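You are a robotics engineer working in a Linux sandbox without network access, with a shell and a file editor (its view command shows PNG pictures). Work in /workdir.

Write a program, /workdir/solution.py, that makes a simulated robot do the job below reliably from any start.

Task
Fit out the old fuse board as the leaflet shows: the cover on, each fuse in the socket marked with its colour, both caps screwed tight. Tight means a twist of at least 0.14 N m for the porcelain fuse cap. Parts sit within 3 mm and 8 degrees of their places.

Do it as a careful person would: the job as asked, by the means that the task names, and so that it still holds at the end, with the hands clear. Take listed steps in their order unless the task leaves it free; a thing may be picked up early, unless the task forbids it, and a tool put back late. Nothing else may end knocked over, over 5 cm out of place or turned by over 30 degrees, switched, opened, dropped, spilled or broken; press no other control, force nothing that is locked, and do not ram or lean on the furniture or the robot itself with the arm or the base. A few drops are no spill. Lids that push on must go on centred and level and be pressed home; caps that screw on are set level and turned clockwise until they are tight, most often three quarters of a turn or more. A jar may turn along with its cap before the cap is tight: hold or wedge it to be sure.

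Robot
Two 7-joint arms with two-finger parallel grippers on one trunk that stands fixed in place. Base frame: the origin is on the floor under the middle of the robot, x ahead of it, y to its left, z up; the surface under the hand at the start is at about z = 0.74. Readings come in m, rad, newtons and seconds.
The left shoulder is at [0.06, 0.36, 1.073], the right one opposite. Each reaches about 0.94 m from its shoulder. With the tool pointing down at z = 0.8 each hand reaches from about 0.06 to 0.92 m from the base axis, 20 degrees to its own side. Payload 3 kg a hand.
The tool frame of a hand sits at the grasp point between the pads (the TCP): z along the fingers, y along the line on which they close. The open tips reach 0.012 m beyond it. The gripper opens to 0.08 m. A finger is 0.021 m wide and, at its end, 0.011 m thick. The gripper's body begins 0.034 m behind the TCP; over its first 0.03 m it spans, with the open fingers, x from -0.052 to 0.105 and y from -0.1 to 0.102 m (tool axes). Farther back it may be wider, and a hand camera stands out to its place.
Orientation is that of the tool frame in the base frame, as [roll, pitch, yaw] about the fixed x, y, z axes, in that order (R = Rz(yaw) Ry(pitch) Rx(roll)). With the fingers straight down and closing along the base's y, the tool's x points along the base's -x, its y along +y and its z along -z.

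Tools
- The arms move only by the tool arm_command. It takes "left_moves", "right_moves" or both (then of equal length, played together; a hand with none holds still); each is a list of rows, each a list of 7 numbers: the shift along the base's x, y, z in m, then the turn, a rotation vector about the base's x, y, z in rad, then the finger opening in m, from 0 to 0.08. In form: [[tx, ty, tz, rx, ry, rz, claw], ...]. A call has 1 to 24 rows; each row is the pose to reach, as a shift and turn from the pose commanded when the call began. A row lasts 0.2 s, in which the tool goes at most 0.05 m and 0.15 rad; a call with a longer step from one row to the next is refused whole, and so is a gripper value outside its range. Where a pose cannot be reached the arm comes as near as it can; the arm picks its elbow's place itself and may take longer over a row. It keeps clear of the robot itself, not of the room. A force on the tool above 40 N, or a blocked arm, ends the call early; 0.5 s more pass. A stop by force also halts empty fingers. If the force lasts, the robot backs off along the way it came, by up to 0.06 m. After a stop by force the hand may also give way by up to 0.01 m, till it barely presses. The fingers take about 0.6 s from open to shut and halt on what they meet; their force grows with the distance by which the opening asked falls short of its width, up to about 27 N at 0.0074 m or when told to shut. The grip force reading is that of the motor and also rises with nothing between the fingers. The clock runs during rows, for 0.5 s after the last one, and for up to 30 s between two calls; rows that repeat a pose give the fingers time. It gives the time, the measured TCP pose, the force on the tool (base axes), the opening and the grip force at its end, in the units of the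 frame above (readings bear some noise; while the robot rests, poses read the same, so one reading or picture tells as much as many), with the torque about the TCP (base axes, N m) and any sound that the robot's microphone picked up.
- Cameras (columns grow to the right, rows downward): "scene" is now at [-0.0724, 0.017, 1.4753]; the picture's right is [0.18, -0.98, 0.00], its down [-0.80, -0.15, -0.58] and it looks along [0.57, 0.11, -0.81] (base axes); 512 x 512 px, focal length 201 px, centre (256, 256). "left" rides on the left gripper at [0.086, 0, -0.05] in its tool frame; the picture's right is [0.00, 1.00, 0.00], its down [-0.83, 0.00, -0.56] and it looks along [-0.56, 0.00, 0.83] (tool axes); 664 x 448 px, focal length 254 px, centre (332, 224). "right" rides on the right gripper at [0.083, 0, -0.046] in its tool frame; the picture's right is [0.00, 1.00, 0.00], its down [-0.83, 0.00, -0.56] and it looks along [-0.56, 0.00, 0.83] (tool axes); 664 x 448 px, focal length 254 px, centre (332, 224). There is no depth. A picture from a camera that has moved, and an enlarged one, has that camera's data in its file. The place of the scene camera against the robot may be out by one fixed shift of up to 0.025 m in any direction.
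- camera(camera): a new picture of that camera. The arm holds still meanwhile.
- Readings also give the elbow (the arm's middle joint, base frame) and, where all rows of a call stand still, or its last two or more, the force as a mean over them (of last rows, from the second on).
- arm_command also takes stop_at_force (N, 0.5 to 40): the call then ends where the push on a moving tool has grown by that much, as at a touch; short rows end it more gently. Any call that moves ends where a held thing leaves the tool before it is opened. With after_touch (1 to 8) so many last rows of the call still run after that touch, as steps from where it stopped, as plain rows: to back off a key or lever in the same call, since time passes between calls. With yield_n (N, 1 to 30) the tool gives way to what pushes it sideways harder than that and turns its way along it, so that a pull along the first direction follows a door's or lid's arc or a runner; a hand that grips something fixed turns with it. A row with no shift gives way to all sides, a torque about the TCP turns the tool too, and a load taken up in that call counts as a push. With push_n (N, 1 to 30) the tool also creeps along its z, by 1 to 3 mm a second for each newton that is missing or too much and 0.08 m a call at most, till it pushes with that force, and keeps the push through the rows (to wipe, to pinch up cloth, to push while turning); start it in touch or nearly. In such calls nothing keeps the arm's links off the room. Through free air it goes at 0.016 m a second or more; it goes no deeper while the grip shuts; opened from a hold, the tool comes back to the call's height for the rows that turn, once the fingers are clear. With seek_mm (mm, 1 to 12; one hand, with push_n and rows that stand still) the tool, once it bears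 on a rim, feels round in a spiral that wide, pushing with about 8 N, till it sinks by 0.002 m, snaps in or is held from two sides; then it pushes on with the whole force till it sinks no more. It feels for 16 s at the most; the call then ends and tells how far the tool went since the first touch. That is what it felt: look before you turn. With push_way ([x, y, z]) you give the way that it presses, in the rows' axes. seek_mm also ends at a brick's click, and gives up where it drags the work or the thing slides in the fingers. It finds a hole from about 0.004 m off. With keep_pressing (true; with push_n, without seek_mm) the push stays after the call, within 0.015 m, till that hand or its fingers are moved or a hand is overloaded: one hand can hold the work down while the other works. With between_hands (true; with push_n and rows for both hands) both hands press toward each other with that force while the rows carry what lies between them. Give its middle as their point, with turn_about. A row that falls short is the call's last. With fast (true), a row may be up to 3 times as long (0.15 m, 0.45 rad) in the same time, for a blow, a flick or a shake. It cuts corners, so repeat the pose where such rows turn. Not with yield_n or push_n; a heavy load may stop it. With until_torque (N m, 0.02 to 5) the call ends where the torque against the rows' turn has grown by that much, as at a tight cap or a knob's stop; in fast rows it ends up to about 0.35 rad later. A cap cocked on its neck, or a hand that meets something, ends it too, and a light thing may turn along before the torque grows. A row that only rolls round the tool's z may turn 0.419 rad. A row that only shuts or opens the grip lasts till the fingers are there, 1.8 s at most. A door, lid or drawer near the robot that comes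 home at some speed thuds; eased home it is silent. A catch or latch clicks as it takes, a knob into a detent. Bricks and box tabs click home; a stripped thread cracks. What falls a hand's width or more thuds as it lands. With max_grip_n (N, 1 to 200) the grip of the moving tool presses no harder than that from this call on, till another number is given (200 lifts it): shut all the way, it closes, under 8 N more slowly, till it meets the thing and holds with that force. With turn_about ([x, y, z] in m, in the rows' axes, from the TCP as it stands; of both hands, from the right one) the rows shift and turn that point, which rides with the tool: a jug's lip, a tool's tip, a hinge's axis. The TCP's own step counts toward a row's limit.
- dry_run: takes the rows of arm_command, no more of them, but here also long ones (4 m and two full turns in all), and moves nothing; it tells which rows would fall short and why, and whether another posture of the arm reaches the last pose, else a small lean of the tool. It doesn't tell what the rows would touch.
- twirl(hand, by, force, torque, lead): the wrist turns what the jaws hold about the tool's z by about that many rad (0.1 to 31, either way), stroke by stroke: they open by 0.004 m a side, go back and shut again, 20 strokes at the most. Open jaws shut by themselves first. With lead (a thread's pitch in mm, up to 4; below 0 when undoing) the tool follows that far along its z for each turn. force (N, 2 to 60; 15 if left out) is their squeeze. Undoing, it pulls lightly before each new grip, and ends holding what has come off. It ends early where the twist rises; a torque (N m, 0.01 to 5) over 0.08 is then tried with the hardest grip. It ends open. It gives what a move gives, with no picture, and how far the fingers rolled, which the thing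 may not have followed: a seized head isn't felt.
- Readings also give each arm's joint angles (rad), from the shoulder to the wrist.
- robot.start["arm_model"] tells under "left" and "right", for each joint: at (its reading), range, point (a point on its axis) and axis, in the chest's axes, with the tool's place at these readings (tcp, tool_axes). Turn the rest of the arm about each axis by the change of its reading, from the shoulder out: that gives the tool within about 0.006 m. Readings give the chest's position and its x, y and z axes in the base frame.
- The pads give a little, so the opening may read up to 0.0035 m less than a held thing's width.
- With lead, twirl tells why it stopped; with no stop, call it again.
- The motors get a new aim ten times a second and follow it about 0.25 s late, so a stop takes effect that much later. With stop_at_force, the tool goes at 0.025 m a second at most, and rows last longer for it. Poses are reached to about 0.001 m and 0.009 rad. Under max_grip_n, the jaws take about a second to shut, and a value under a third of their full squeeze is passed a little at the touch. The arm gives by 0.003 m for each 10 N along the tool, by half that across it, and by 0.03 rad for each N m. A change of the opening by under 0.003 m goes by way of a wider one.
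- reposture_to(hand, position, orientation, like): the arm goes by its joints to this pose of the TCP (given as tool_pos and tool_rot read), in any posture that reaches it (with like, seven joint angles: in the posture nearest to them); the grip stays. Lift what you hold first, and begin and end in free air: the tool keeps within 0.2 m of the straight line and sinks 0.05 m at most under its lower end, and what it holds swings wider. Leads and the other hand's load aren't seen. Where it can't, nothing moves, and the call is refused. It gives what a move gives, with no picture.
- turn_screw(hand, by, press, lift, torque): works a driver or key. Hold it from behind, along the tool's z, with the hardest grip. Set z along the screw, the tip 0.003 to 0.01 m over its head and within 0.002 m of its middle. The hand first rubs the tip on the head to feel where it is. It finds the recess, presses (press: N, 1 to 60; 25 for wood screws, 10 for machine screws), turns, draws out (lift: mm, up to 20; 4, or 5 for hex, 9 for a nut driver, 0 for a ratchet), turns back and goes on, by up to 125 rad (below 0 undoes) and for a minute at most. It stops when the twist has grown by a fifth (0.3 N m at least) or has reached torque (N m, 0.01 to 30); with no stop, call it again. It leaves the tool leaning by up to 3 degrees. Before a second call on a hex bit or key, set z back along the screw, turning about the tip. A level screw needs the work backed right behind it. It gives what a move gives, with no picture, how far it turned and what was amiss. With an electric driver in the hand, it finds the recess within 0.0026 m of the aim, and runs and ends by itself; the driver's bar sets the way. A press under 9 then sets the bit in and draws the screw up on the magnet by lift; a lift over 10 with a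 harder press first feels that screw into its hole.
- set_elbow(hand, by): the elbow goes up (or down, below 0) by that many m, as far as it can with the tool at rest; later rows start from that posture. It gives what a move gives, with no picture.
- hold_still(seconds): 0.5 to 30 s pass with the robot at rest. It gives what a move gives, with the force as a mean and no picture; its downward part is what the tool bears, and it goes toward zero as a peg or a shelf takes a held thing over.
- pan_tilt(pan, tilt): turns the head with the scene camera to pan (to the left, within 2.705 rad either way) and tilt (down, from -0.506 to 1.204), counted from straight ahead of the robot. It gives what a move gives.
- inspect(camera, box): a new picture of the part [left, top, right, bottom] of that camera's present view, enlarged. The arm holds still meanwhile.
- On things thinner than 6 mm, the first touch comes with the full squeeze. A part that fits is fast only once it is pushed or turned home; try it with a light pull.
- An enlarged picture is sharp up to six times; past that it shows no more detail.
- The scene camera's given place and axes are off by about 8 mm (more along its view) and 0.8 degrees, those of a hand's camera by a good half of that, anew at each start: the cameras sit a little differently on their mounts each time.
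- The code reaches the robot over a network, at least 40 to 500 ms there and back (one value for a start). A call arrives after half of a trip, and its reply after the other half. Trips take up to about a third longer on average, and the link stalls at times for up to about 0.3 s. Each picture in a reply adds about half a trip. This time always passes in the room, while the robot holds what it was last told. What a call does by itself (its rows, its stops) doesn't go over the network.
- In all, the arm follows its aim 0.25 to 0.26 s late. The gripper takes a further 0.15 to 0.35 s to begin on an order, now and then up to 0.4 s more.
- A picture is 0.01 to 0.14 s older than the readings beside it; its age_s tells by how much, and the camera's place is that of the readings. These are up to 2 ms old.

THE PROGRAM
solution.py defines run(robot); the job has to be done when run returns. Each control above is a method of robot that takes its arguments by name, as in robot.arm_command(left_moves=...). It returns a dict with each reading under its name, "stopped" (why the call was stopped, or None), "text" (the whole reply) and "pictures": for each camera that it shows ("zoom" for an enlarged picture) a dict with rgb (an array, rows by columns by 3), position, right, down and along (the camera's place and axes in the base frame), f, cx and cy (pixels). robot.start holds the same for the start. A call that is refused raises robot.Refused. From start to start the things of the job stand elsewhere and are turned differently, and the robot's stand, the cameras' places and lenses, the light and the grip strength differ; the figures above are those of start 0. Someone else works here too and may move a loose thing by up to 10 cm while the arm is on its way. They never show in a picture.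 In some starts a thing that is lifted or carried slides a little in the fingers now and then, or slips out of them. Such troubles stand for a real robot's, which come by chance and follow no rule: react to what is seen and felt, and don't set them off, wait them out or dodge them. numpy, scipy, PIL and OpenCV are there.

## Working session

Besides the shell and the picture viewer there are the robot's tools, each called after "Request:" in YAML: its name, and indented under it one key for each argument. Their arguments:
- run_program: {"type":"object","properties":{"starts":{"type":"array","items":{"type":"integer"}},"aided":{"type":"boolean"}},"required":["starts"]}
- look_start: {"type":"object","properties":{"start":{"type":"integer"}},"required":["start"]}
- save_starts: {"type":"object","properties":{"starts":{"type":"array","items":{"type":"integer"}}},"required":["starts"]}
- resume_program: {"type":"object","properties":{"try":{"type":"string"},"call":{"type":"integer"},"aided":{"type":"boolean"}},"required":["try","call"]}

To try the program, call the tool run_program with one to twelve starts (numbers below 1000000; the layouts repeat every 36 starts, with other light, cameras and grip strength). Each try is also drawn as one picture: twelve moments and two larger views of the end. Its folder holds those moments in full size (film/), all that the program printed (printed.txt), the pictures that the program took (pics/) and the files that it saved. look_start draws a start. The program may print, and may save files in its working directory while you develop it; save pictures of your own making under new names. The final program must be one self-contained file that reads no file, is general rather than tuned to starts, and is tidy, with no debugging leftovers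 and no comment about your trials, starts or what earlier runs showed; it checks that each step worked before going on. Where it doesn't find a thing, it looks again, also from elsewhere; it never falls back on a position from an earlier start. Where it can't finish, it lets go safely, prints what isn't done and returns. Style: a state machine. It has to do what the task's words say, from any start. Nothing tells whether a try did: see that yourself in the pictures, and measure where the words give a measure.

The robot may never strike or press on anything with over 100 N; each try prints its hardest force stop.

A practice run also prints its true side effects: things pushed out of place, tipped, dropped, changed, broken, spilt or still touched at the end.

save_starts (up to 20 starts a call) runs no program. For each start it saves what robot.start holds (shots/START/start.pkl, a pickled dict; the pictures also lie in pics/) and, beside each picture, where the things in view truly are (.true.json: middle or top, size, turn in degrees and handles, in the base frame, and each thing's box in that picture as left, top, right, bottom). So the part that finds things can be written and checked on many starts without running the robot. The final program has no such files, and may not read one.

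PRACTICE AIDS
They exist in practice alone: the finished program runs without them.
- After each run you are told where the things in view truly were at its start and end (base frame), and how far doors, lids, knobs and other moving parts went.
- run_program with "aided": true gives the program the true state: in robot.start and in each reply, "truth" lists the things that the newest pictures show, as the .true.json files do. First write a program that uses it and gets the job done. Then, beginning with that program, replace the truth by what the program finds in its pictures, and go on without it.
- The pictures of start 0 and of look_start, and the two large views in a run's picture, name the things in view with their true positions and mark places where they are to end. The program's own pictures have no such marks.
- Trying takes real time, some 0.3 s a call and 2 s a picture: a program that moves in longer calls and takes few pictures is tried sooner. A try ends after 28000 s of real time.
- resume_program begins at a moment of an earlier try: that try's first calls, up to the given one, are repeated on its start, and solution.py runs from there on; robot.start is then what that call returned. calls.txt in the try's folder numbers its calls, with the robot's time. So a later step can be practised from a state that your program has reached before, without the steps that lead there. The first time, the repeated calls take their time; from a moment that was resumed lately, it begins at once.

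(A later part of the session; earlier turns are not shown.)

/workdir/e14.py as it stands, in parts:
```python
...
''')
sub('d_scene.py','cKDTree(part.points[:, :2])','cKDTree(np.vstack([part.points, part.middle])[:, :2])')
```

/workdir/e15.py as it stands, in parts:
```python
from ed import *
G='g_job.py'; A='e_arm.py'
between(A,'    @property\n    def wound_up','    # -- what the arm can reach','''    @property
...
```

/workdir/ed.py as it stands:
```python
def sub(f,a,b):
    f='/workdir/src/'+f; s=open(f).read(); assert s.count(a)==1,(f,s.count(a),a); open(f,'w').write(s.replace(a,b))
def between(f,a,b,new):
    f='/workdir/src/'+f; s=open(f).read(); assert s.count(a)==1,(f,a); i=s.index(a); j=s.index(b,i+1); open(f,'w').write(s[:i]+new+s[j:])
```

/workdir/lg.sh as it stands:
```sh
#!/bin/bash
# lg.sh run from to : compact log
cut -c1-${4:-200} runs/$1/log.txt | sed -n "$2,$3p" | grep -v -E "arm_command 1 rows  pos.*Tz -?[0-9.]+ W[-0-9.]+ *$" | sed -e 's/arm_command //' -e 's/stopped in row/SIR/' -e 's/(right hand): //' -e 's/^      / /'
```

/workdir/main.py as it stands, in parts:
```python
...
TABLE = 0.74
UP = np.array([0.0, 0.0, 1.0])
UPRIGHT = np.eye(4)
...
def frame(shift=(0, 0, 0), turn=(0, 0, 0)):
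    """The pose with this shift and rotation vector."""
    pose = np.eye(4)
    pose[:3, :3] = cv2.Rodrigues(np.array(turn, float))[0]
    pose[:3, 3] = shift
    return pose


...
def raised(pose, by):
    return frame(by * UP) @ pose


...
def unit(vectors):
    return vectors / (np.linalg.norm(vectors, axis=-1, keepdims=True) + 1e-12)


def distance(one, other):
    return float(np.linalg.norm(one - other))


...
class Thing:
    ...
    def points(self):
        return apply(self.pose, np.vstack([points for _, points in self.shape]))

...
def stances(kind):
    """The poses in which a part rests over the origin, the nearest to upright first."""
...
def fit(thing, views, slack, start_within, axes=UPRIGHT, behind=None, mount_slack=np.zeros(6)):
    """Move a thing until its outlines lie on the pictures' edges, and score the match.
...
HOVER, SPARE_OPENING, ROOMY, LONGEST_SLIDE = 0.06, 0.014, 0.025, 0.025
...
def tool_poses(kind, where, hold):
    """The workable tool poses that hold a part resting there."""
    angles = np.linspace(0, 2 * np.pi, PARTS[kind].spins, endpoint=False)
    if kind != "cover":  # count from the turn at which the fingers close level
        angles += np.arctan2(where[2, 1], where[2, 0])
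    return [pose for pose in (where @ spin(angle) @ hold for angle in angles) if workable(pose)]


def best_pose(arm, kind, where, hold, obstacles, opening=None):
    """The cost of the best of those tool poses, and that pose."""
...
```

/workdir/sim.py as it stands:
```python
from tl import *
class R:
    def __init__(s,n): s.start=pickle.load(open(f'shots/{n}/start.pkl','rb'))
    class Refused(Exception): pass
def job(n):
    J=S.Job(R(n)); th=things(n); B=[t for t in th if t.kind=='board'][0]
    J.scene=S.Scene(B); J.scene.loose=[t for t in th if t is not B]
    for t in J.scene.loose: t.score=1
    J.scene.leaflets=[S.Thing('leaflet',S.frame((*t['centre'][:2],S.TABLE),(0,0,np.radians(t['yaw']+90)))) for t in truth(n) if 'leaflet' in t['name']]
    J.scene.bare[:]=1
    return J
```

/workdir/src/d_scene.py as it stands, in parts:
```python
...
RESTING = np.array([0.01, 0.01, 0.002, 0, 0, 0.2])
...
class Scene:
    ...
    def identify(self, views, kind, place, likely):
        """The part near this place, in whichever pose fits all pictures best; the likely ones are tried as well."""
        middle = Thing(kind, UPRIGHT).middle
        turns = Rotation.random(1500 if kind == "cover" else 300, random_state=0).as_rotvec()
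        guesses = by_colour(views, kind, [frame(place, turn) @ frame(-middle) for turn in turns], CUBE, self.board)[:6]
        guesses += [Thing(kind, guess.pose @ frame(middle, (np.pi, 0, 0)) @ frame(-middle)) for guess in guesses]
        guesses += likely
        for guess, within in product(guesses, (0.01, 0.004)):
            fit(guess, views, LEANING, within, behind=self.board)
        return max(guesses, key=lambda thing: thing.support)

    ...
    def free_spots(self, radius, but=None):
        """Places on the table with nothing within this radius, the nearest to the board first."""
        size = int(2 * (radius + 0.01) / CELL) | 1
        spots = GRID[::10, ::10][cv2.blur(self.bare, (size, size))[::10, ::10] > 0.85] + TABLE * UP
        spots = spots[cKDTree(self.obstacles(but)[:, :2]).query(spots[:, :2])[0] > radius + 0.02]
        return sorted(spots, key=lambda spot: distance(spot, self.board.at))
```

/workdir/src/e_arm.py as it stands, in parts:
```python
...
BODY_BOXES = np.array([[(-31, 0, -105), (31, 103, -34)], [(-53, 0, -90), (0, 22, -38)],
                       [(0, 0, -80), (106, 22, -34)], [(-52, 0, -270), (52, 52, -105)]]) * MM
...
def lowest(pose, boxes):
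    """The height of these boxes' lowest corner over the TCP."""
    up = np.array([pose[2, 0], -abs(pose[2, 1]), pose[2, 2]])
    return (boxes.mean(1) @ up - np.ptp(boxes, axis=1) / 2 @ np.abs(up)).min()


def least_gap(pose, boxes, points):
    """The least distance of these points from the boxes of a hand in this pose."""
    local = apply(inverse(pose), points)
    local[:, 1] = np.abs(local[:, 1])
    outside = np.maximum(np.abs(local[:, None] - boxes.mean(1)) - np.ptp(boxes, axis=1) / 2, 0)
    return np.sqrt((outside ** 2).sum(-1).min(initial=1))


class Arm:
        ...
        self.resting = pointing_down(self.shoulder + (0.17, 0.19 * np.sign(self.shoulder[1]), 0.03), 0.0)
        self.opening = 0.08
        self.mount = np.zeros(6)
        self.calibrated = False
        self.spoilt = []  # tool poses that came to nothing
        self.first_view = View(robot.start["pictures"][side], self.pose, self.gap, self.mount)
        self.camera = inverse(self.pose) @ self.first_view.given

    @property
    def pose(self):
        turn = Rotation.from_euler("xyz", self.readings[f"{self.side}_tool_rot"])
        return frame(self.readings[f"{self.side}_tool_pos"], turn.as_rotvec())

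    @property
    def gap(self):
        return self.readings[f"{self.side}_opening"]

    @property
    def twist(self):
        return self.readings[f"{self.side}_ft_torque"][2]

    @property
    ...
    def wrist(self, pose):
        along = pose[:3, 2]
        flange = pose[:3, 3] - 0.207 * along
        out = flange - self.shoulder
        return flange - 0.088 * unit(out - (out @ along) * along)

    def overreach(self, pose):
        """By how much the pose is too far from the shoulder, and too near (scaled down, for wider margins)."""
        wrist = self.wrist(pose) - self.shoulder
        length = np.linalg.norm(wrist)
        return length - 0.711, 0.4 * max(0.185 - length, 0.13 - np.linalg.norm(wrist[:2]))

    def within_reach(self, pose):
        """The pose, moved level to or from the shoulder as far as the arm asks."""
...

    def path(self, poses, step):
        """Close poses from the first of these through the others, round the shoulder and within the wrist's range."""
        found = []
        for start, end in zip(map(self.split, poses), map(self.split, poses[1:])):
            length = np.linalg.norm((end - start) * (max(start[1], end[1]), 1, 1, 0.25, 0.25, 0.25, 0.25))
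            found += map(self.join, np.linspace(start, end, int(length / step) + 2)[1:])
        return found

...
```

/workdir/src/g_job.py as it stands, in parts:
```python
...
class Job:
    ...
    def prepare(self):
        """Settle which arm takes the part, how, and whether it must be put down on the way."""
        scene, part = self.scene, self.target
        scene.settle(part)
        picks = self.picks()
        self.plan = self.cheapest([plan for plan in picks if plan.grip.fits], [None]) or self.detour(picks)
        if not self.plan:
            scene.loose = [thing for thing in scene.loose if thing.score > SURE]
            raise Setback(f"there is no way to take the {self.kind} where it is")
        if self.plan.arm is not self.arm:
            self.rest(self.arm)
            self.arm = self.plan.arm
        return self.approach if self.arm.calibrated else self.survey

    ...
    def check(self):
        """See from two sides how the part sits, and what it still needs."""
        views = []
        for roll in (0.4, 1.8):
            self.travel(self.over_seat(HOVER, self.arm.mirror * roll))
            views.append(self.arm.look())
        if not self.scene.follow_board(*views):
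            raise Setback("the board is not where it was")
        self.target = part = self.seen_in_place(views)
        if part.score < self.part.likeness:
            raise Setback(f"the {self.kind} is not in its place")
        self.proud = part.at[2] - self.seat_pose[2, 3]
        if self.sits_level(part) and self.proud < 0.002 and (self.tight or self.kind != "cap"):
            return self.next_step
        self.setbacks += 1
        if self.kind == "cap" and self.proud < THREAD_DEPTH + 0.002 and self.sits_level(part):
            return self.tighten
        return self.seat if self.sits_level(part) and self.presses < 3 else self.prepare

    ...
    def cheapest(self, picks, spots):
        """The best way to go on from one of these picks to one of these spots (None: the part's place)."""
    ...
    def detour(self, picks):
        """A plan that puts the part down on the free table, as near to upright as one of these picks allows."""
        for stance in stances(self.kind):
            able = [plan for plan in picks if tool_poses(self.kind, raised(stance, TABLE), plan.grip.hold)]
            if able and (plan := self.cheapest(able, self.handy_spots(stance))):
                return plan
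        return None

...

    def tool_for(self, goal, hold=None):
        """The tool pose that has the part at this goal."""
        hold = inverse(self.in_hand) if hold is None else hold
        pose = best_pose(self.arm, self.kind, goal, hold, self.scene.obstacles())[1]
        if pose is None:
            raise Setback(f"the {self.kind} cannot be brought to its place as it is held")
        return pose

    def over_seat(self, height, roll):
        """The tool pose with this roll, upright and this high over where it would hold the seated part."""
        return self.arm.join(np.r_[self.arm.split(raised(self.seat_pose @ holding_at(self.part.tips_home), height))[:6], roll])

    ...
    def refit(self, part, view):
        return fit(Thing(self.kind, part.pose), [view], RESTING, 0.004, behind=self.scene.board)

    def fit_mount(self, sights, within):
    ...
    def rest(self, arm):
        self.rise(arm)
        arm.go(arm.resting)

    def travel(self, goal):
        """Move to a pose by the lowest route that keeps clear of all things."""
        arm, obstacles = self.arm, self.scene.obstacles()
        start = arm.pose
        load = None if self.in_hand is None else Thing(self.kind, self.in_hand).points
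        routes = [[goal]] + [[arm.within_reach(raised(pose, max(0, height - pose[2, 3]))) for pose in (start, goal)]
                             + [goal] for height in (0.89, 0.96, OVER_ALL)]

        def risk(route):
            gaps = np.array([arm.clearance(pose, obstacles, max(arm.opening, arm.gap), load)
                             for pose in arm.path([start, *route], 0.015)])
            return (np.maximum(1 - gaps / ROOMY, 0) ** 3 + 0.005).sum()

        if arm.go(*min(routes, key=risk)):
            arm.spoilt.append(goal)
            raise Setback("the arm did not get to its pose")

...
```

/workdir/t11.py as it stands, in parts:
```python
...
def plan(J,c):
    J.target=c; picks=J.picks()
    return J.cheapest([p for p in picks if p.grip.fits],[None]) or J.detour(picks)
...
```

```bash
cd /workdir && ./lg.sh 039_start1 340 356 220; ./lg.sh 039_start1 396 462 220;  ./lg.sh 039_start1 505 571 220
```

```text
348.2 PREPARE [('cap', 'green')]
   plan: cost 3.10 left pick [-0.42   0.728  0.758 -0.015  0.193  0.     1.284] gripcost 2.10 spot [0.562 0.168 0.757]
348.2 APPROACH [('cap', 'green')]
 360.2 17 rows  pos [0.7338, 0.0641, 0.8175] gap 0.0481 F [0.4, -0.4, 0.4] Tz -0.02 W0.1  
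    v058 whole
 fit[refit] cap score 0.86 at [0.7451, 0.0641, 0.7579] moved [-0.4 -0.6  0.9] tilt 90.4
   loose: [('stand', [0.449, 0.087], 0.97), ('cap', [0.431, 0.003], 0.93), ('cap', [0.99, -0.417], 0.45), ('cap', [0.745, 0.064], 0.86)]
360.2 GRASP [('cap', 'green')]
 365.0 2 rows {'stop_at_force': 4} pos [0.7257, 0.0624, 0.7634] gap 0.0481 F [0.2, -0.3, 0.7] Tz -0.01 W0.1  
    v059 zoom
 fit[refit] cap score 0.65 at [0.7444, 0.0639, 0.7583] moved [-0.7 -0.2  0.5] tilt 90.4
 366.6 4 rows {'stop_at_force': 4} pos [0.7234, 0.062, 0.7576] gap 0.0481 F [0.2, 0.2, -0.3] Tz 0.01 W0.1  
 369.3 2 rows  pos [0.7233, 0.0616, 0.8184] gap 0.0328 F [0.1, -0.1, -0.2] Tz 0.02 W0.1  
369.3 CARRY [('cap', 'green')]
 372.7 10 rows  pos [0.547, 0.1843, 0.7847] gap 0.0328 F [-0.7, -0.2, 0.0] Tz -0.04 W0.2  
404.0 PREPARE [('cap', 'green')]
   plan: cost 3.78 left pick [-0.35   0.518  0.759 -0.255 -0.27   0.     0.377] gripcost 2.20 spot None
404.0 APPROACH [('cap', 'green')]
 412.3 2 rows  pos [0.5219, 0.4218, 1.12] gap 0.0801 F [0.2, -0.3, 0.0] Tz 0.00 W-1.1  
 414.8 reposture_to 0 rows  pos [0.5224, 0.4215, 1.1202] gap 0.0801 F [0.0, 0.3, -0.1] Tz 0.01 W-0.1 J[-0.2, -0.3, -0.0, 2.2, 0.2, 1.2, -1.7]  
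 417.5 9 rows  pos [0.5317, 0.1976, 0.8153] gap 0.0478 F [0.0, 0.1, 0.8] Tz 0.04 W0.3  
    v067 whole
 fit[refit] cap score 0.96 at [0.5616, 0.1675, 0.7566] moved [-0.7 -0.6  0.7] tilt 88.3
   loose: [('cap', [0.432, 0.004], 1.0), ('stand', [0.448, 0.087], 0.89), ('cap', [0.99, -0.417], 0.45), ('cap', [0.562, 0.167], 0.96)]
417.5 GRASP [('cap', 'green')]
 422.1 2 rows {'stop_at_force': 4} pos [0.5452, 0.1818, 0.7624] gap 0.0478 F [-0.5, -0.4, -0.3] Tz 0.05 W0.4  
    v068 zoom
 fit[refit] cap score 0.53 at [0.5614, 0.1667, 0.7566] moved [-0.2 -0.7  0.1] tilt 88.3
 423.5 3 rows {'stop_at_force': 4} pos [0.5469, 0.182, 0.7597] gap 0.0478 F [0.0, -0.2, 0.5] Tz 0.00 W0.4  
 426.2 2 rows  pos [0.5475, 0.1823, 0.8202] gap 0.0330 F [0.5, 0.3, -0.2] Tz 0.02 W0.2  
426.2 CARRY [('cap', 'green')]
 431.8 21 rows  pos [0.6448, 0.0078, 0.87] gap 0.0330 F [0.8, 0.2, 0.5] Tz -0.03 W-1.1  
    v069 whole
    v070 zoom
 fit[measure_hold] cap score 0.55 at [0.647, 0.0089, 0.8481] moved [-0.4  0.7 -0.8] tilt 0.5
 fit[measure_hold] cap score 0.56 at [0.6473, 0.009, 0.8479] moved [-0.1  0.8  4. ] tilt 1.0
 fit[measure_hold] cap score 0.29 at [0.6482, 0.0079, 0.845] moved [ 0.8 -0.3  6.2] tilt 1.8
 fit[measure_hold] cap score 0.15 at [0.647, 0.0078, 0.8345] moved [-0.4 -0.5  0.7] tilt 0.3
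 fit[measure_hold] cap score 0.14 at [0.647, 0.0075, 0.83] moved [-0.4 -0.7  1.1] tilt 0.2
 fit[measure_hold] cap score 0.13 at [0.6466, 0.0081, 0.8241] moved [-0.7 -0.1  0.2] tilt 0.4
431.8 INSERT [('cap', 'green')]
 434.0 1 rows {'stop_at_force': 4} pos [0.646, 0.0112, 0.8494] gap 0.0330 F [-0.1, 0.8, -1.1] Tz 0.00 W-1.1  
 435.6 5 rows {'stop_at_force': 4} pos [0.6446, 0.0119, 0.8419] gap 0.0330 F [0.5, -0.3, -0.3] Tz -0.01 W-1.1  
 437.2 5 rows {'stop_at_force': 4} pos [0.6459, 0.0112, 0.8348] gap 0.0330 F [-0.3, -0.1, 0.6] Tz -0.02 W-1.1  
 438.9 5 rows {'stop_at_force': 4} pos [0.6467, 0.0105, 0.835] gap 0.0330 F [-0.5, 0.1, 0.7] Tz -0.04 W-1.1 SIR 5 (left hand): the arm was blocked (forearm on something outside); the comm 
 440.3 4 rows {'push_n': 6, 'seek_mm': 3, 'push_way': [0, 0, -1]} pos [0.6476, 0.0098, 0.8361] gap 0.0330 F [-1.3, 0.7, 1.1] Tz -0.01 W-1.1 SIR 4 (left hand): the arm was blocked (forearm on s
  !! Setback('the cap did not go in')
441.1 RECOVER [('cap', 'green')]
 442.7 5 rows  pos [0.6481, 0.0097, 1.0503] gap 0.0330 F [-0.2, -0.6, -0.6] Tz 0.02 W-1.2  
 443.7 2 rows  pos [0.6475, 0.0094, 1.1199] gap 0.0330 F [0.8, -0.4, -0.8] Tz -0.04 W-1.2  
 446.2 reposture_to 0 rows  pos [0.6479, 0.0099, 1.1195] gap 0.0330 F [-0.1, -1.0, -0.7] Tz -0.02 W-1.1 J[1.8, 0.5, -1.3, 2.0, -1.2, 0.3, -1.2]  
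 451.1 21 rows  pos [0.4211, 0.1217, 1.0504] gap 0.0330 F [-0.2, 0.0, -0.8] Tz 0.00 W-2.0  
    v071 whole
   loose: [('cap', [0.432, 0.004], 1.0), ('stand', [0.448, 0.087], 0.89), ('cap', [0.99, -0.417], 0.45)]
451.1 CARRY [('cap', 'green')]
 457.2 21 rows  pos [0.6448, 0.01, 0.8707] gap 0.0330 F [-0.6, -0.2, -0.6] Tz -0.02 W-1.1  
    v072 whole
    v073 zoom
 fit[measure_hold] cap score 0.51 at [0.6471, 0.0106, 0.849] moved [ 0.1 -0.4  0.5] tilt 1.1
 fit[measure_hold] cap score 0.53 at [0.6474, 0.0107, 0.8488] moved [ 0.4 -0.4  5.3] tilt 1.6
 fit[measure_hold] cap score 0.22 at [0.6464, 0.0106, 0.8389] moved [-0.6 -0.4  0.4] tilt 0.4
 fit[measure_hold] cap score 0.22 at [0.6463, 0.0105, 0.8335] moved [-0.7 -0.6 -0.1] tilt 0.5
 fit[measure_hold] cap score 0.24 at [0.6461, 0.0103, 0.8289] moved [-0.9 -0.7  0.3] tilt 0.4
 fit[measure_hold] cap score 0.16 at [0.6459, 0.0104, 0.8239] moved [-1.1 -0.7  0.4] tilt 0.4
457.2 INSERT [('cap', 'green')]
 459.6 1 rows {'stop_at_force': 4} pos [0.6455, 0.0119, 0.8494] gap 0.0330 F [-0.7, 0.3, -0.3] Tz -0.01 W-1.1  
 461.2 5 rows {'stop_at_force': 4} pos [0.6458, 0.0116, 0.842] gap 0.0330 F [-0.3, 0.1, -0.4] Tz -0.02 W-1.1  
 462.8 5 rows {'stop_at_force': 4} pos [0.6452, 0.011, 0.8352] gap 0.0330 F [0.9, 1.1, -0.3] Tz 0.00 W-1.1  
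 464.5 6 rows {'stop_at_force': 4} pos [0.6465, 0.0095, 0.8367] gap 0.0330 F [1.0, 0.5, -1.0] Tz 0.04 W-1.1 SIR 6 (left hand): the arm was blocked (forearm on something outside); the comm 
 465.8 4 rows {'push_n': 6, 'seek_mm': 3, 'push_way': [0, 0, -1]} pos [0.6473, 0.0082, 0.838] gap 0.0330 F [-0.6, 1.0, 0.6] Tz 0.00 W-1.1 SIR 4 (left hand): the arm was blocked (forearm on som
  !! Setback('the cap did not go in')
466.6 RECOVER [('cap', 'green')]
 468.3 5 rows  pos [0.6471, 0.0093, 1.05] gap 0.0330 F [-0.4, 0.4, -0.8] Tz 0.00 W-1.2  
 469.3 2 rows  pos [0.6477, 0.0091, 1.12] gap 0.0330 F [0.6, 0.6, -0.6] Tz 0.01 W-1.2  
 471.8 reposture_to 0 rows  pos [0.6478, 0.0093, 1.1201] gap 0.0330 F [-0.6, 0.1, -0.4] Tz -0.01 W-1.1 J[1.8, 0.5, -1.3, 2.0, -1.2, 0.3, -1.3]  
 476.6 21 rows  pos [0.4218, 0.1215, 1.0506] gap 0.0330 F [0.6, -0.3, -1.5] Tz 0.00 W-2.0  
    v074 whole
   loose: [('cap', [0.432, 0.004], 1.0), ('stand', [0.448, 0.087], 0.89), ('cap', [0.99, -0.417], 0.45)]
513.5 PREPARE [('cap', 'green')]
   plan: cost 3.76 left pick [-0.347  0.518  0.759 -0.256 -0.267  0.     0.367] gripcost 2.20 spot None
513.5 APPROACH [('cap', 'green')]
 524.3 8 rows  pos [0.532, 0.1996, 0.8157] gap 0.0479 F [0.4, 0.3, 0.4] Tz 0.02 W-0.1  
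    v082 whole
 fit[refit] cap score 0.96 at [0.5622, 0.1686, 0.7565] moved [-0.7 -0.7  0.2] tilt 88.3
   loose: [('cap', [0.438, 0.002], 1.0), ('stand', [0.448, 0.087], 0.9), ('cap', [0.99, -0.417], 0.45), ('cap', [0.562, 0.169], 0.96)]
524.3 GRASP [('cap', 'green')]
 529.3 2 rows {'stop_at_force': 4} pos [0.5461, 0.1842, 0.7633] gap 0.0479 F [0.0, 0.0, -0.7] Tz 0.05 W-0.0  
    v083 zoom
 fit[refit] cap score 0.50 at [0.5624, 0.1681, 0.7567] moved [ 0.3 -0.5  0.2] tilt 88.3
 530.8 3 rows {'stop_at_force': 4} pos [0.5469, 0.1829, 0.7589] gap 0.0479 F [0.4, -0.4, 0.1] Tz 0.02 W-0.0  
 533.6 2 rows  pos [0.5464, 0.1826, 0.8188] gap 0.0329 F [-0.6, 0.2, -0.2] Tz -0.03 W-0.1  
533.6 CARRY [('cap', 'green')]
 539.7 22 rows  pos [0.647, 0.0108, 0.8699] gap 0.0329 F [0.3, 0.5, -0.3] Tz 0.01 W-1.0  
    v084 whole
    v085 zoom
 fit[measure_hold] cap score 0.57 at [0.6488, 0.0112, 0.8482] moved [ 0.   0.3 -0.3] tilt 0.2
 fit[measure_hold] cap score 0.57 at [0.6495, 0.0113, 0.8476] moved [0.7 0.4 4.1] tilt 1.3
 fit[measure_hold] cap score 0.19 at [0.6484, 0.0111, 0.8378] moved [-0.3  0.2 -0.7] tilt 0.6
 fit[measure_hold] cap score 0.24 at [0.6481, 0.0112, 0.8331] moved [-0.6  0.3 -0.3] tilt 0.6
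 fit[measure_hold] cap score 0.24 at [0.6476, 0.0112, 0.8274] moved [-1.1  0.4 -1. ] tilt 0.8
 fit[measure_hold] cap score 0.18 at [0.6471, 0.0113, 0.8239] moved [-1.6  0.4  0.4] tilt 0.7
539.7 INSERT [('cap', 'green')]
 542.2 1 rows {'stop_at_force': 4} pos [0.646, 0.0114, 0.849] gap 0.0329 F [-0.4, 0.1, 0.1] Tz 0.03 W-1.0  
 544.9 5 rows {'stop_at_force': 4} pos [0.6423, 0.0028, 0.8592] gap 0.0329 F [0.4, 0.4, -1.0] Tz -0.01 W-1.0 SIR 5 (left hand): the arm was blocked (forearm on something outside); the comm 
 547.4 4 rows {'push_n': 6, 'seek_mm': 3, 'push_way': [0, 0, -1]} pos [0.6424, -0.0022, 0.8474] gap 0.0329 F [0.2, 0.5, -0.5] Tz -0.03 W-1.0 SIR 4 (left hand): the arm was blocked (forearm on 
  !! Setback('the cap did not go in')
548.2 RECOVER [('cap', 'green')]
 549.7 4 rows  pos [0.6411, -0.0006, 1.0508] gap 0.0329 F [0.6, -0.1, -1.1] Tz -0.01 W-1.2  
 550.7 2 rows  pos [0.6419, -0.0014, 1.1189] gap 0.0329 F [0.4, 0.3, -0.9] Tz 0.00 W-1.2  
 554.5 reposture_to 0 rows  pos [0.6423, -0.0013, 1.1191] gap 0.0329 F [-0.2, -1.1, 0.1] Tz 0.02 W-1.1 J[1.8, 0.4, -1.3, 2.0, -1.4, 0.3, -1.1]  
 559.5 22 rows  pos [0.4219, 0.1217, 1.0499] gap 0.0329 F [0.4, 0.5, -0.5] Tz 0.02 W-1.0  
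    v086 whole
   loose: [('cap', [0.438, 0.002], 1.0), ('stand', [0.448, 0.087], 0.9), ('cap', [0.99, -0.417], 0.45)]
559.5 CARRY [('cap', 'green')]
 565.4 22 rows  pos [0.6447, 0.0106, 0.8708] gap 0.0329 F [-0.9, -0.4, -0.1] Tz 0.02 W-2.2  
    v087 whole
    v088 zoom
 fit[measure_hold] cap score 0.46 at [0.6463, 0.0115, 0.8488] moved [-0.2  0.5 -0.3] tilt 0.4
 fit[measure_hold] cap score 0.53 at [0.6472, 0.0119, 0.848] moved [0.7 0.9 4. ] tilt 1.1
 fit[measure_hold] cap score 0.25 at [0.6461, 0.0117, 0.8385] moved [-0.4  0.7 -0.5] tilt 0.3
 fit[measure_hold] cap score 0.26 at [0.6458, 0.0117, 0.8347] moved [-0.6  0.7  0.7] tilt 0.1
 fit[measure_hold] cap score 0.20 at [0.6457, 0.0115, 0.8304] moved [-0.8  0.5  1.3] tilt 0.1
 fit[measure_hold] cap score 0.16 at [0.6456, 0.0111, 0.8239] moved [-0.9  0.2 -0.1] tilt 0.3
565.4 INSERT [('cap', 'green')]
 567.5 1 rows {'stop_at_force': 4} pos [0.6462, 0.0123, 0.8499] gap 0.0329 F [0.3, 0.3, -0.1] Tz 0.03 W-2.2  
 569.1 5 rows {'stop_at_force': 4} pos [0.6447, 0.0108, 0.8424] gap 0.0329 F [-0.4, -0.1, 0.2] Tz 0.01 W-2.2  
 570.7 5 rows {'stop_at_force': 4} pos [0.6454, 0.0111, 0.8352] gap 0.0329 F [-0.1, -0.2, 0.3] Tz -0.01 W-2.3  
 572.3 5 rows {'stop_at_force': 4} pos [0.6447, 0.0109, 0.8277] gap 0.0329 F [0.5, -0.6, -0.2] Tz 0.02 W-2.3  
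 574.0 5 rows {'stop_at_force': 4} pos [0.6453, 0.0124, 0.8224] gap 0.0328 F [0.4, 0.6, 0.0] Tz 0.00 W-2.3 SIR 5 (left hand): the force on the tool changed by as much as was asked; the c 
 576.6 4 rows  pos [0.59, 0.0084, 0.8474] gap 0.0477 F [0.0, 0.0, -0.3] Tz -0.03 W-2.1  
576.6 CHECK [('cap', 'green')]
 580.9 15 rows  pos [0.6467, 0.012, 0.8773] gap 0.0477 F [-0.1, -0.9, -0.2] Tz -0.01 W-2.2  
    v089 whole
 584.5 11 rows  pos [0.648, 0.012, 0.8769] gap 0.0477 F [-0.9, -0.8, 0.3] Tz 0.04 W-2.2  
    v090 whole
 fit[<genexpr>] cap score 0.91 at [0.6484, 0.0126, 0.8013] moved [1.6 0.6 8.8] tilt 4.3
 fit[<genexpr>] cap score 0.90 at [0.6481, 0.0127, 0.8012] moved [1.3 0.6 4.7] tilt 3.6
 fit[<genexpr>] cap score 0.89 at [0.6482, 0.0126, 0.8013] moved [1.4 0.6 0.8] tilt 3.7
 fit[<genexpr>] cap score 0.91 at [0.6488, 0.0128, 0.8014] moved [ 2.   0.7 -3.1] tilt 5.2
 fit[<genexpr>] cap score 0.90 at [0.6483, 0.0126, 0.8013] moved [ 1.5  0.6 -7.2] tilt 3.8
584.5 TIGHTEN [('cap', 'green')]
```

```bash
cd /workdir && export OMP_NUM_THREADS=1 OPENBLAS_NUM_THREADS=1 && ./lg.sh 039_start31 52 76 200 | tail -12; cat u6.py u2.py; sed -n 1,60p t11.py
```

```text
    v015 zoom
 fit[<genexpr>] cover score 0.71 at [0.7877, -0.1433, 0.7608] moved [-0.7  0.2 -0.2] tilt 0.5
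 fit[<genexpr>] cover score 0.70 at [0.7877, -0.1433, 0.7608] moved [-0.7  0.2 -4.2] tilt 0.5
 fit[<genexpr>] cover score 0.66 at [0.7875, -0.144, 0.7614] moved [-0.9 -0.4 -7.6] tilt 1.1
 fit[<genexpr>] cover score 0.26 at [0.7879, -0.1435, 0.7714] moved [-0.5  0.  -1.6] tilt 0.4
 fit[<genexpr>] cover score 0.16 at [0.7869, -0.1417, 0.7728] moved [-1.5  1.9 -4.2] tilt 3.3
   IDENTIFY v13 at [ 0.79  -0.144  0.762] -> score 0.79 support 155 middle [ 0.788 -0.143  0.779] z-axis [-0.003 -0.006 -1.   ] tilt 180
 TRUTH [0.788, -0.143, 0.779] yaw -145.0 tilt 0 [0.761, 0.797]
   loose: [('stand', [0.414, 0.124], 0.94), ('cap', [0.387, 0.053], 0.86), ('red fuse', [0.593, 0.175], 0.74), ('cap', [0.569, 0.077], 0.66), ('green fuse', [0.363, 0.278], 0.58), ('cover', [1.118, -0
   cpu 13.7
71.4 PREPARE [('cover', None)]
   plan: cost 4.14 right pick [ 0.279  0.736  0.791  0.281 -0.406  0.    -0.452] gripcost 3.00 spot [0.503 0.227 0.801]
import sys
from tl import *
ims=[]
for spec in sys.argv[1:]:
    run,n=spec.split(':'); n=int(n); d=pickle.load(open(f'runs/{run}/id{n:03d}.pkl','rb'))
    for k in range(3):
        v=vload(f'runs/{run}/v{n+k:03d}.pkl'); im=overlay(v,[S.Thing(d['kind'],d['found'])],1); ims.append(cv2.resize(im,None,fx=0.66,fy=0.66,interpolation=cv2.INTER_AREA))
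mont(ims,3,'o.png')
# identify on saved examine views
import sys,glob
from tl import *
def board_of(f):
    p=pickle.load(open(f,'rb')); return S.Thing('board',p['board'][0],shape=p['board'][1])
ims=[]
for f in sorted(glob.glob(sys.argv[1]+'/id*.pkl')):
    d=pickle.load(open(f,'rb')); n=int(f[-7:-4]); run=f[:-10]
    try: tr=pickle.load(open(f'{run}/tr{n:03d}.pkl','rb'))
    except Exception: tr=[]
    V=[vload(f'{run}/v{n+k:03d}.pkl') for k in range(3)]
    sc=S.Scene(board_of(f'{run}/v{n:03d}.pkl')); sc.leaflets=[S.Thing('leaflet',p) for p in d['leaflets']]
    place=d['place'] if 'place' in d else S.Thing(d['kind'],d['pose']).middle
    if len(sys.argv)>3 and d["kind"]!=sys.argv[3]: continue
    near=[t for t in tr if S.distance(np.array(t['centre']),place)<0.08]
    if len(sys.argv)>2 and not near: continue
    t0=time.time(); sus=sc.suspects(V,d['kind']); t1=time.time()
    if len(sus) and S.distance(sus[0],place)<0.08: place=sus[0]
    th=sc.identify(V,d["kind"],place,[]); t2=time.time()
    s=f"{f[5:]} {d['kind'][:5]} old {d['score']:.2f} nsus {len(sus)} new {th.score:.2f} sup {th.support:.0f} tilt {np.degrees(np.arccos(np.clip(th.pose[2,2],-1,1))):.0f} ({t1-t0:.1f}+{t2-t1:.1f}s)"
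    if tr:
        t=min(tr,key=lambda t:S.distance(np.array(t['centre']),th.middle)); s+=f" truth tilt {t['tilt']} err {(th.middle-t['centre'])*1000} sus err {(place-t['centre'])*1000} z {t['centre'][2]}"
    print(s,flush=True)
from sim import *
import sys
from itertools import chain
def plan(J,c):
    J.target=c; picks=J.picks()
    return J.cheapest([p for p in picks if p.grip.fits],[None]) or J.detour(picks)
def tilt(p): return np.sign(p[2,0])*np.arccos(-p[2,2])
def seq(J,c):
    out=[]
    for i in range(4):
        t0=time.time(); J.scene.settle(c); p=plan(J,c)
        if not p: out.append('NONE'); break
        out.append('%.1f%s w%.0f t%.2f r%.1f %.0fs'%(p.cost,p.arm.side[0],p.grip.width*1000,tilt(p.pick),p.arm.split(p.pick)[6],time.time()-t0))
        J.scene.loose.remove(c)
        if p.spot is None: return p.cost,out
        out[-1]+=' -> %.2f %s'%(p.spot[2,2],np.round(p.spot[:2,3],2))
        c=S.Thing(c.kind,p.spot,1)
        if -0.5<c.pose[2,2]<-0.1:
            st=S.stances(c.kind); c.pose=c.pose@S.inverse(st[2])@st[1]
    return 99,out
def bare(J,n):
    L=[l for l in J.scene.leaflets if S.distance(l.at,J.scene.board.at)<0.45]
    stand=[t for t in J.scene.loose if t.kind=='stand']
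    if stand:
        a=np.round(S.rotvec(stand[0].pose)[2]/(np.pi/4))*np.pi/4; nrm=np.array([-np.sin(a),np.cos(a)]); nrm*=np.sign(nrm[0]); d=(S.GRID[...,:2]-stand[0].at[:2])@nrm; side=(S.GRID[...,:2]-stand[0].at[:2])@np.array([-nrm[1],nrm[0]])
        J.scene.bare[:]=np.where((d>-0.1)&(d<0.5)&(side<0.15),1,-1)
if __name__=='__main__':
  for n in map(int,sys.argv[1:]) if sys.argv[1:] else range(36):
    J=job(n); bare(J,n); out=[]; loose=list(J.scene.loose)
    for k in ('cover','green fuse','red fuse','cap'):
        J.steps=[s for s in S.STEPS if s[0]==k]; J.grips=S.grips(k)
        for c in [t for t in loose if t.kind==k]:
            cost,o=seq(J,c)
            if cost>0.9 or len(o)>1: out.append(k+' '+' ; '.join(o))
    if out: print(n,' | '.join(out),flush=True)
```

```bash
cd /workdir && export OMP_NUM_THREADS=1 OPENBLAS_NUM_THREADS=1 && cat > e18.py <<'E'
from ed import *
sub('g_job.py','''        return fit(Thing(self.kind, part.pose), [view], RESTING, 0.004, behind=self.scene.board)
''','''        turn_shows = self.kind == "cover" or abs(part.pose[2, 2]) < 0.8
        slack = RESTING * (1, 1, 1, 1, 1, turn_shows)
        return fit(Thing(self.kind, part.pose), [view], slack, 0.004, behind=self.scene.board)
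''')
between('e_arm.py','        wrist = self.wrist(pose)\n        forearm','    def path(','''        wrist, along = self.wrist(pose), pose[:3, 2]
        sagging = pose[:3, 3] - 0.207 * along - 0.09 * (UP - along[2] * along)  # a leaning hand's wrist may hang below
        forearm = np.vstack([wrist + np.outer((0, 0.1, 0.2), unit(self.shoulder - wrist)), sagging])
        return min(least_gap(pose, boxes, points), pose[2, 3] + lowest(pose, BODY_BOXES) - TABLE + 0.001,
                   np.sqrt(((points[:, None] - forearm) ** 2).sum(-1).min(initial=1)) - 0.085,
                   sagging[2] - TABLE - 0.075)

''')
sub('g_job.py','''        if self.plan.arm is not self.arm:
            self.rest(self.arm)
            self.arm = self.plan.arm
''','''        self.change_to(self.plan.arm)
''')
sub('g_job.py','''        views = []
        for roll in (0.4, 1.8):
            self.travel(self.over_seat(HOVER, self.arm.mirror * roll))
''','''        if max(self.arm.overreach(self.over_seat(HOVER, 0.0))) > -0.005:
            self.change_to(self.board_arm)
        if not self.arm.calibrated:
            return self.survey
        views = []
        for roll in (0.4, 1.8):
            self.travel(self.arm.within_reach(self.over_seat(HOVER, self.arm.mirror * roll)))
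''')
sub('g_job.py','''    def travel(self, goal):''','''    def change_to(self, arm):
        if arm is not self.arm:
            self.rest(self.arm)
            self.arm = arm

    def travel(self, goal):''')
sub('g_job.py','''    @property
    def goal(self):''','''    @property
    def board_arm(self):
        return min(self.arms, key=lambda arm: distance(arm.shoulder, self.scene.board.at))

    @property
    def goal(self):''')
between('g_job.py','        for stance in stances(self.kind):\n            able','    def tool_for','''        poses = stances(self.kind)
        for rank, stance in enumerate(poses):
            able = [plan for plan in picks if tool_poses(self.kind, raised(stance, TABLE), plan.grip.hold)]
            if able and (plan := self.cheapest(able, self.handy_spots(stance, poses[:max(rank, 1)]))):
                return plan
        return None

    def handy_spots(self, stance, better):
        """Poses in this stance, on the free table near the board, from which the part gets into a better one."""
        def dip(grip, poses, height):
            tools = chain(*(tool_poses(self.kind, raised(pose, height), grip.hold) for pose in poses))
            return max((-tool[2, 2] for tool in tools), default=0)

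        part, board = self.target, self.scene.board
        grip = max(self.grips, key=lambda grip: min(
            dip(grip, [stance], TABLE), dip(grip, better, TABLE + self.part.seat * grip.fits)) - 0.1 * grip.cost)
        obstacles, found = self.scene.obstacles(part), []
        spots = self.scene.free_spots(Thing(self.kind, UPRIGHT).radius, part)[:150:4]
        for heading in np.arange(1 if stance is UPRIGHT and self.kind != "cover" else 8) * np.pi / 4:
            poses = [frame(spot, heading * UP) @ stance for spot in spots]
            costs = [best_pose(self.board_arm, self.kind, pose, grip.hold, obstacles, grip.opening)[0]
                     + distance(spot, board.at) + distance(spot, part.at) for spot, pose in zip(spots, poses)]
            found += [poses[k] for k in np.argsort(costs)[:3] if costs[k] < np.inf]
        return found

''')
sub('d_scene.py','''        return max(guesses, key=lambda thing: thing.support)''','''        return max(guesses, key=lambda thing: thing.support * (1.3 if thing in likely else 1))''')
E
python3 e18.py && ./build.sh && cat t18.py sim.py
```

```text
from t11 import *
rng=np.random.default_rng(int(sys.argv[1])); bad=0
for it in range(int(sys.argv[2])):
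    n=rng.integers(36); J=job(n); bare(J,n); si=rng.integers(5); J.steps=list(S.STEPS[si:]); k=J.kind; J.grips=S.grips(k)
    for kk,lab in S.STEPS[:si]:
        J.scene.fitted[lab]=kk; J.scene.loose.remove([t for t in J.scene.loose if t.kind==kk][0])
    J.scene.reshape_board()
    own=[t for t in J.scene.loose if t.kind==k]
    if not own: continue
    own=own[0]; J.scene.loose.remove(own)
    sti=rng.choice([1,2,3] if k=='cover' else [1,3] if k=='cap' else [1]); st=S.stances(k)[sti]
    for _ in range(100):
        at=own.at+(J.seat_pose[:3,3]-own.at)*rng.uniform(0,1)+rng.normal(0,0.04,3); at[2]=S.TABLE
        c=S.Thing(k,S.frame(at,(0,0,rng.uniform(0,6.3)))@st,1)
        loc=S.apply(S.inverse(J.scene.board.pose),c.middle); on=abs(loc[0])<0.095 and abs(loc[1])<0.06
        if on: c.pose=S.raised(c.pose,0.021)
        ob=J.scene.obstacles(); ob=ob[ob[:,2]>0.765] if on else ob
        gap=S.cKDTree(ob[:,:2]).query(c.points[:,:2])[0].min()
        if gap>0.004: break
    cost,o=seq(J,c); bad+=cost>50
    print(n,k,'stance',sti,'slab' if on else 'table','gap %.0f'%(gap*1000),np.round(at[:2],2),' ; '.join(o),flush=True)
print('bad',bad)
from tl import *
class R:
    def __init__(s,n): s.start=pickle.load(open(f'shots/{n}/start.pkl','rb'))
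    class Refused(Exception): pass
def job(n):
    J=S.Job(R(n)); th=things(n); B=[t for t in th if t.kind=='board'][0]
    J.scene=S.Scene(B); J.scene.loose=[t for t in th if t is not B]
    for t in J.scene.loose: t.score=1
    J.scene.leaflets=[S.Thing('leaflet',S.frame((*t['centre'][:2],S.TABLE),(0,0,np.radians(t['yaw']+90)))) for t in truth(n) if 'leaflet' in t['name']]
    J.scene.bare[:]=1
    return J
```

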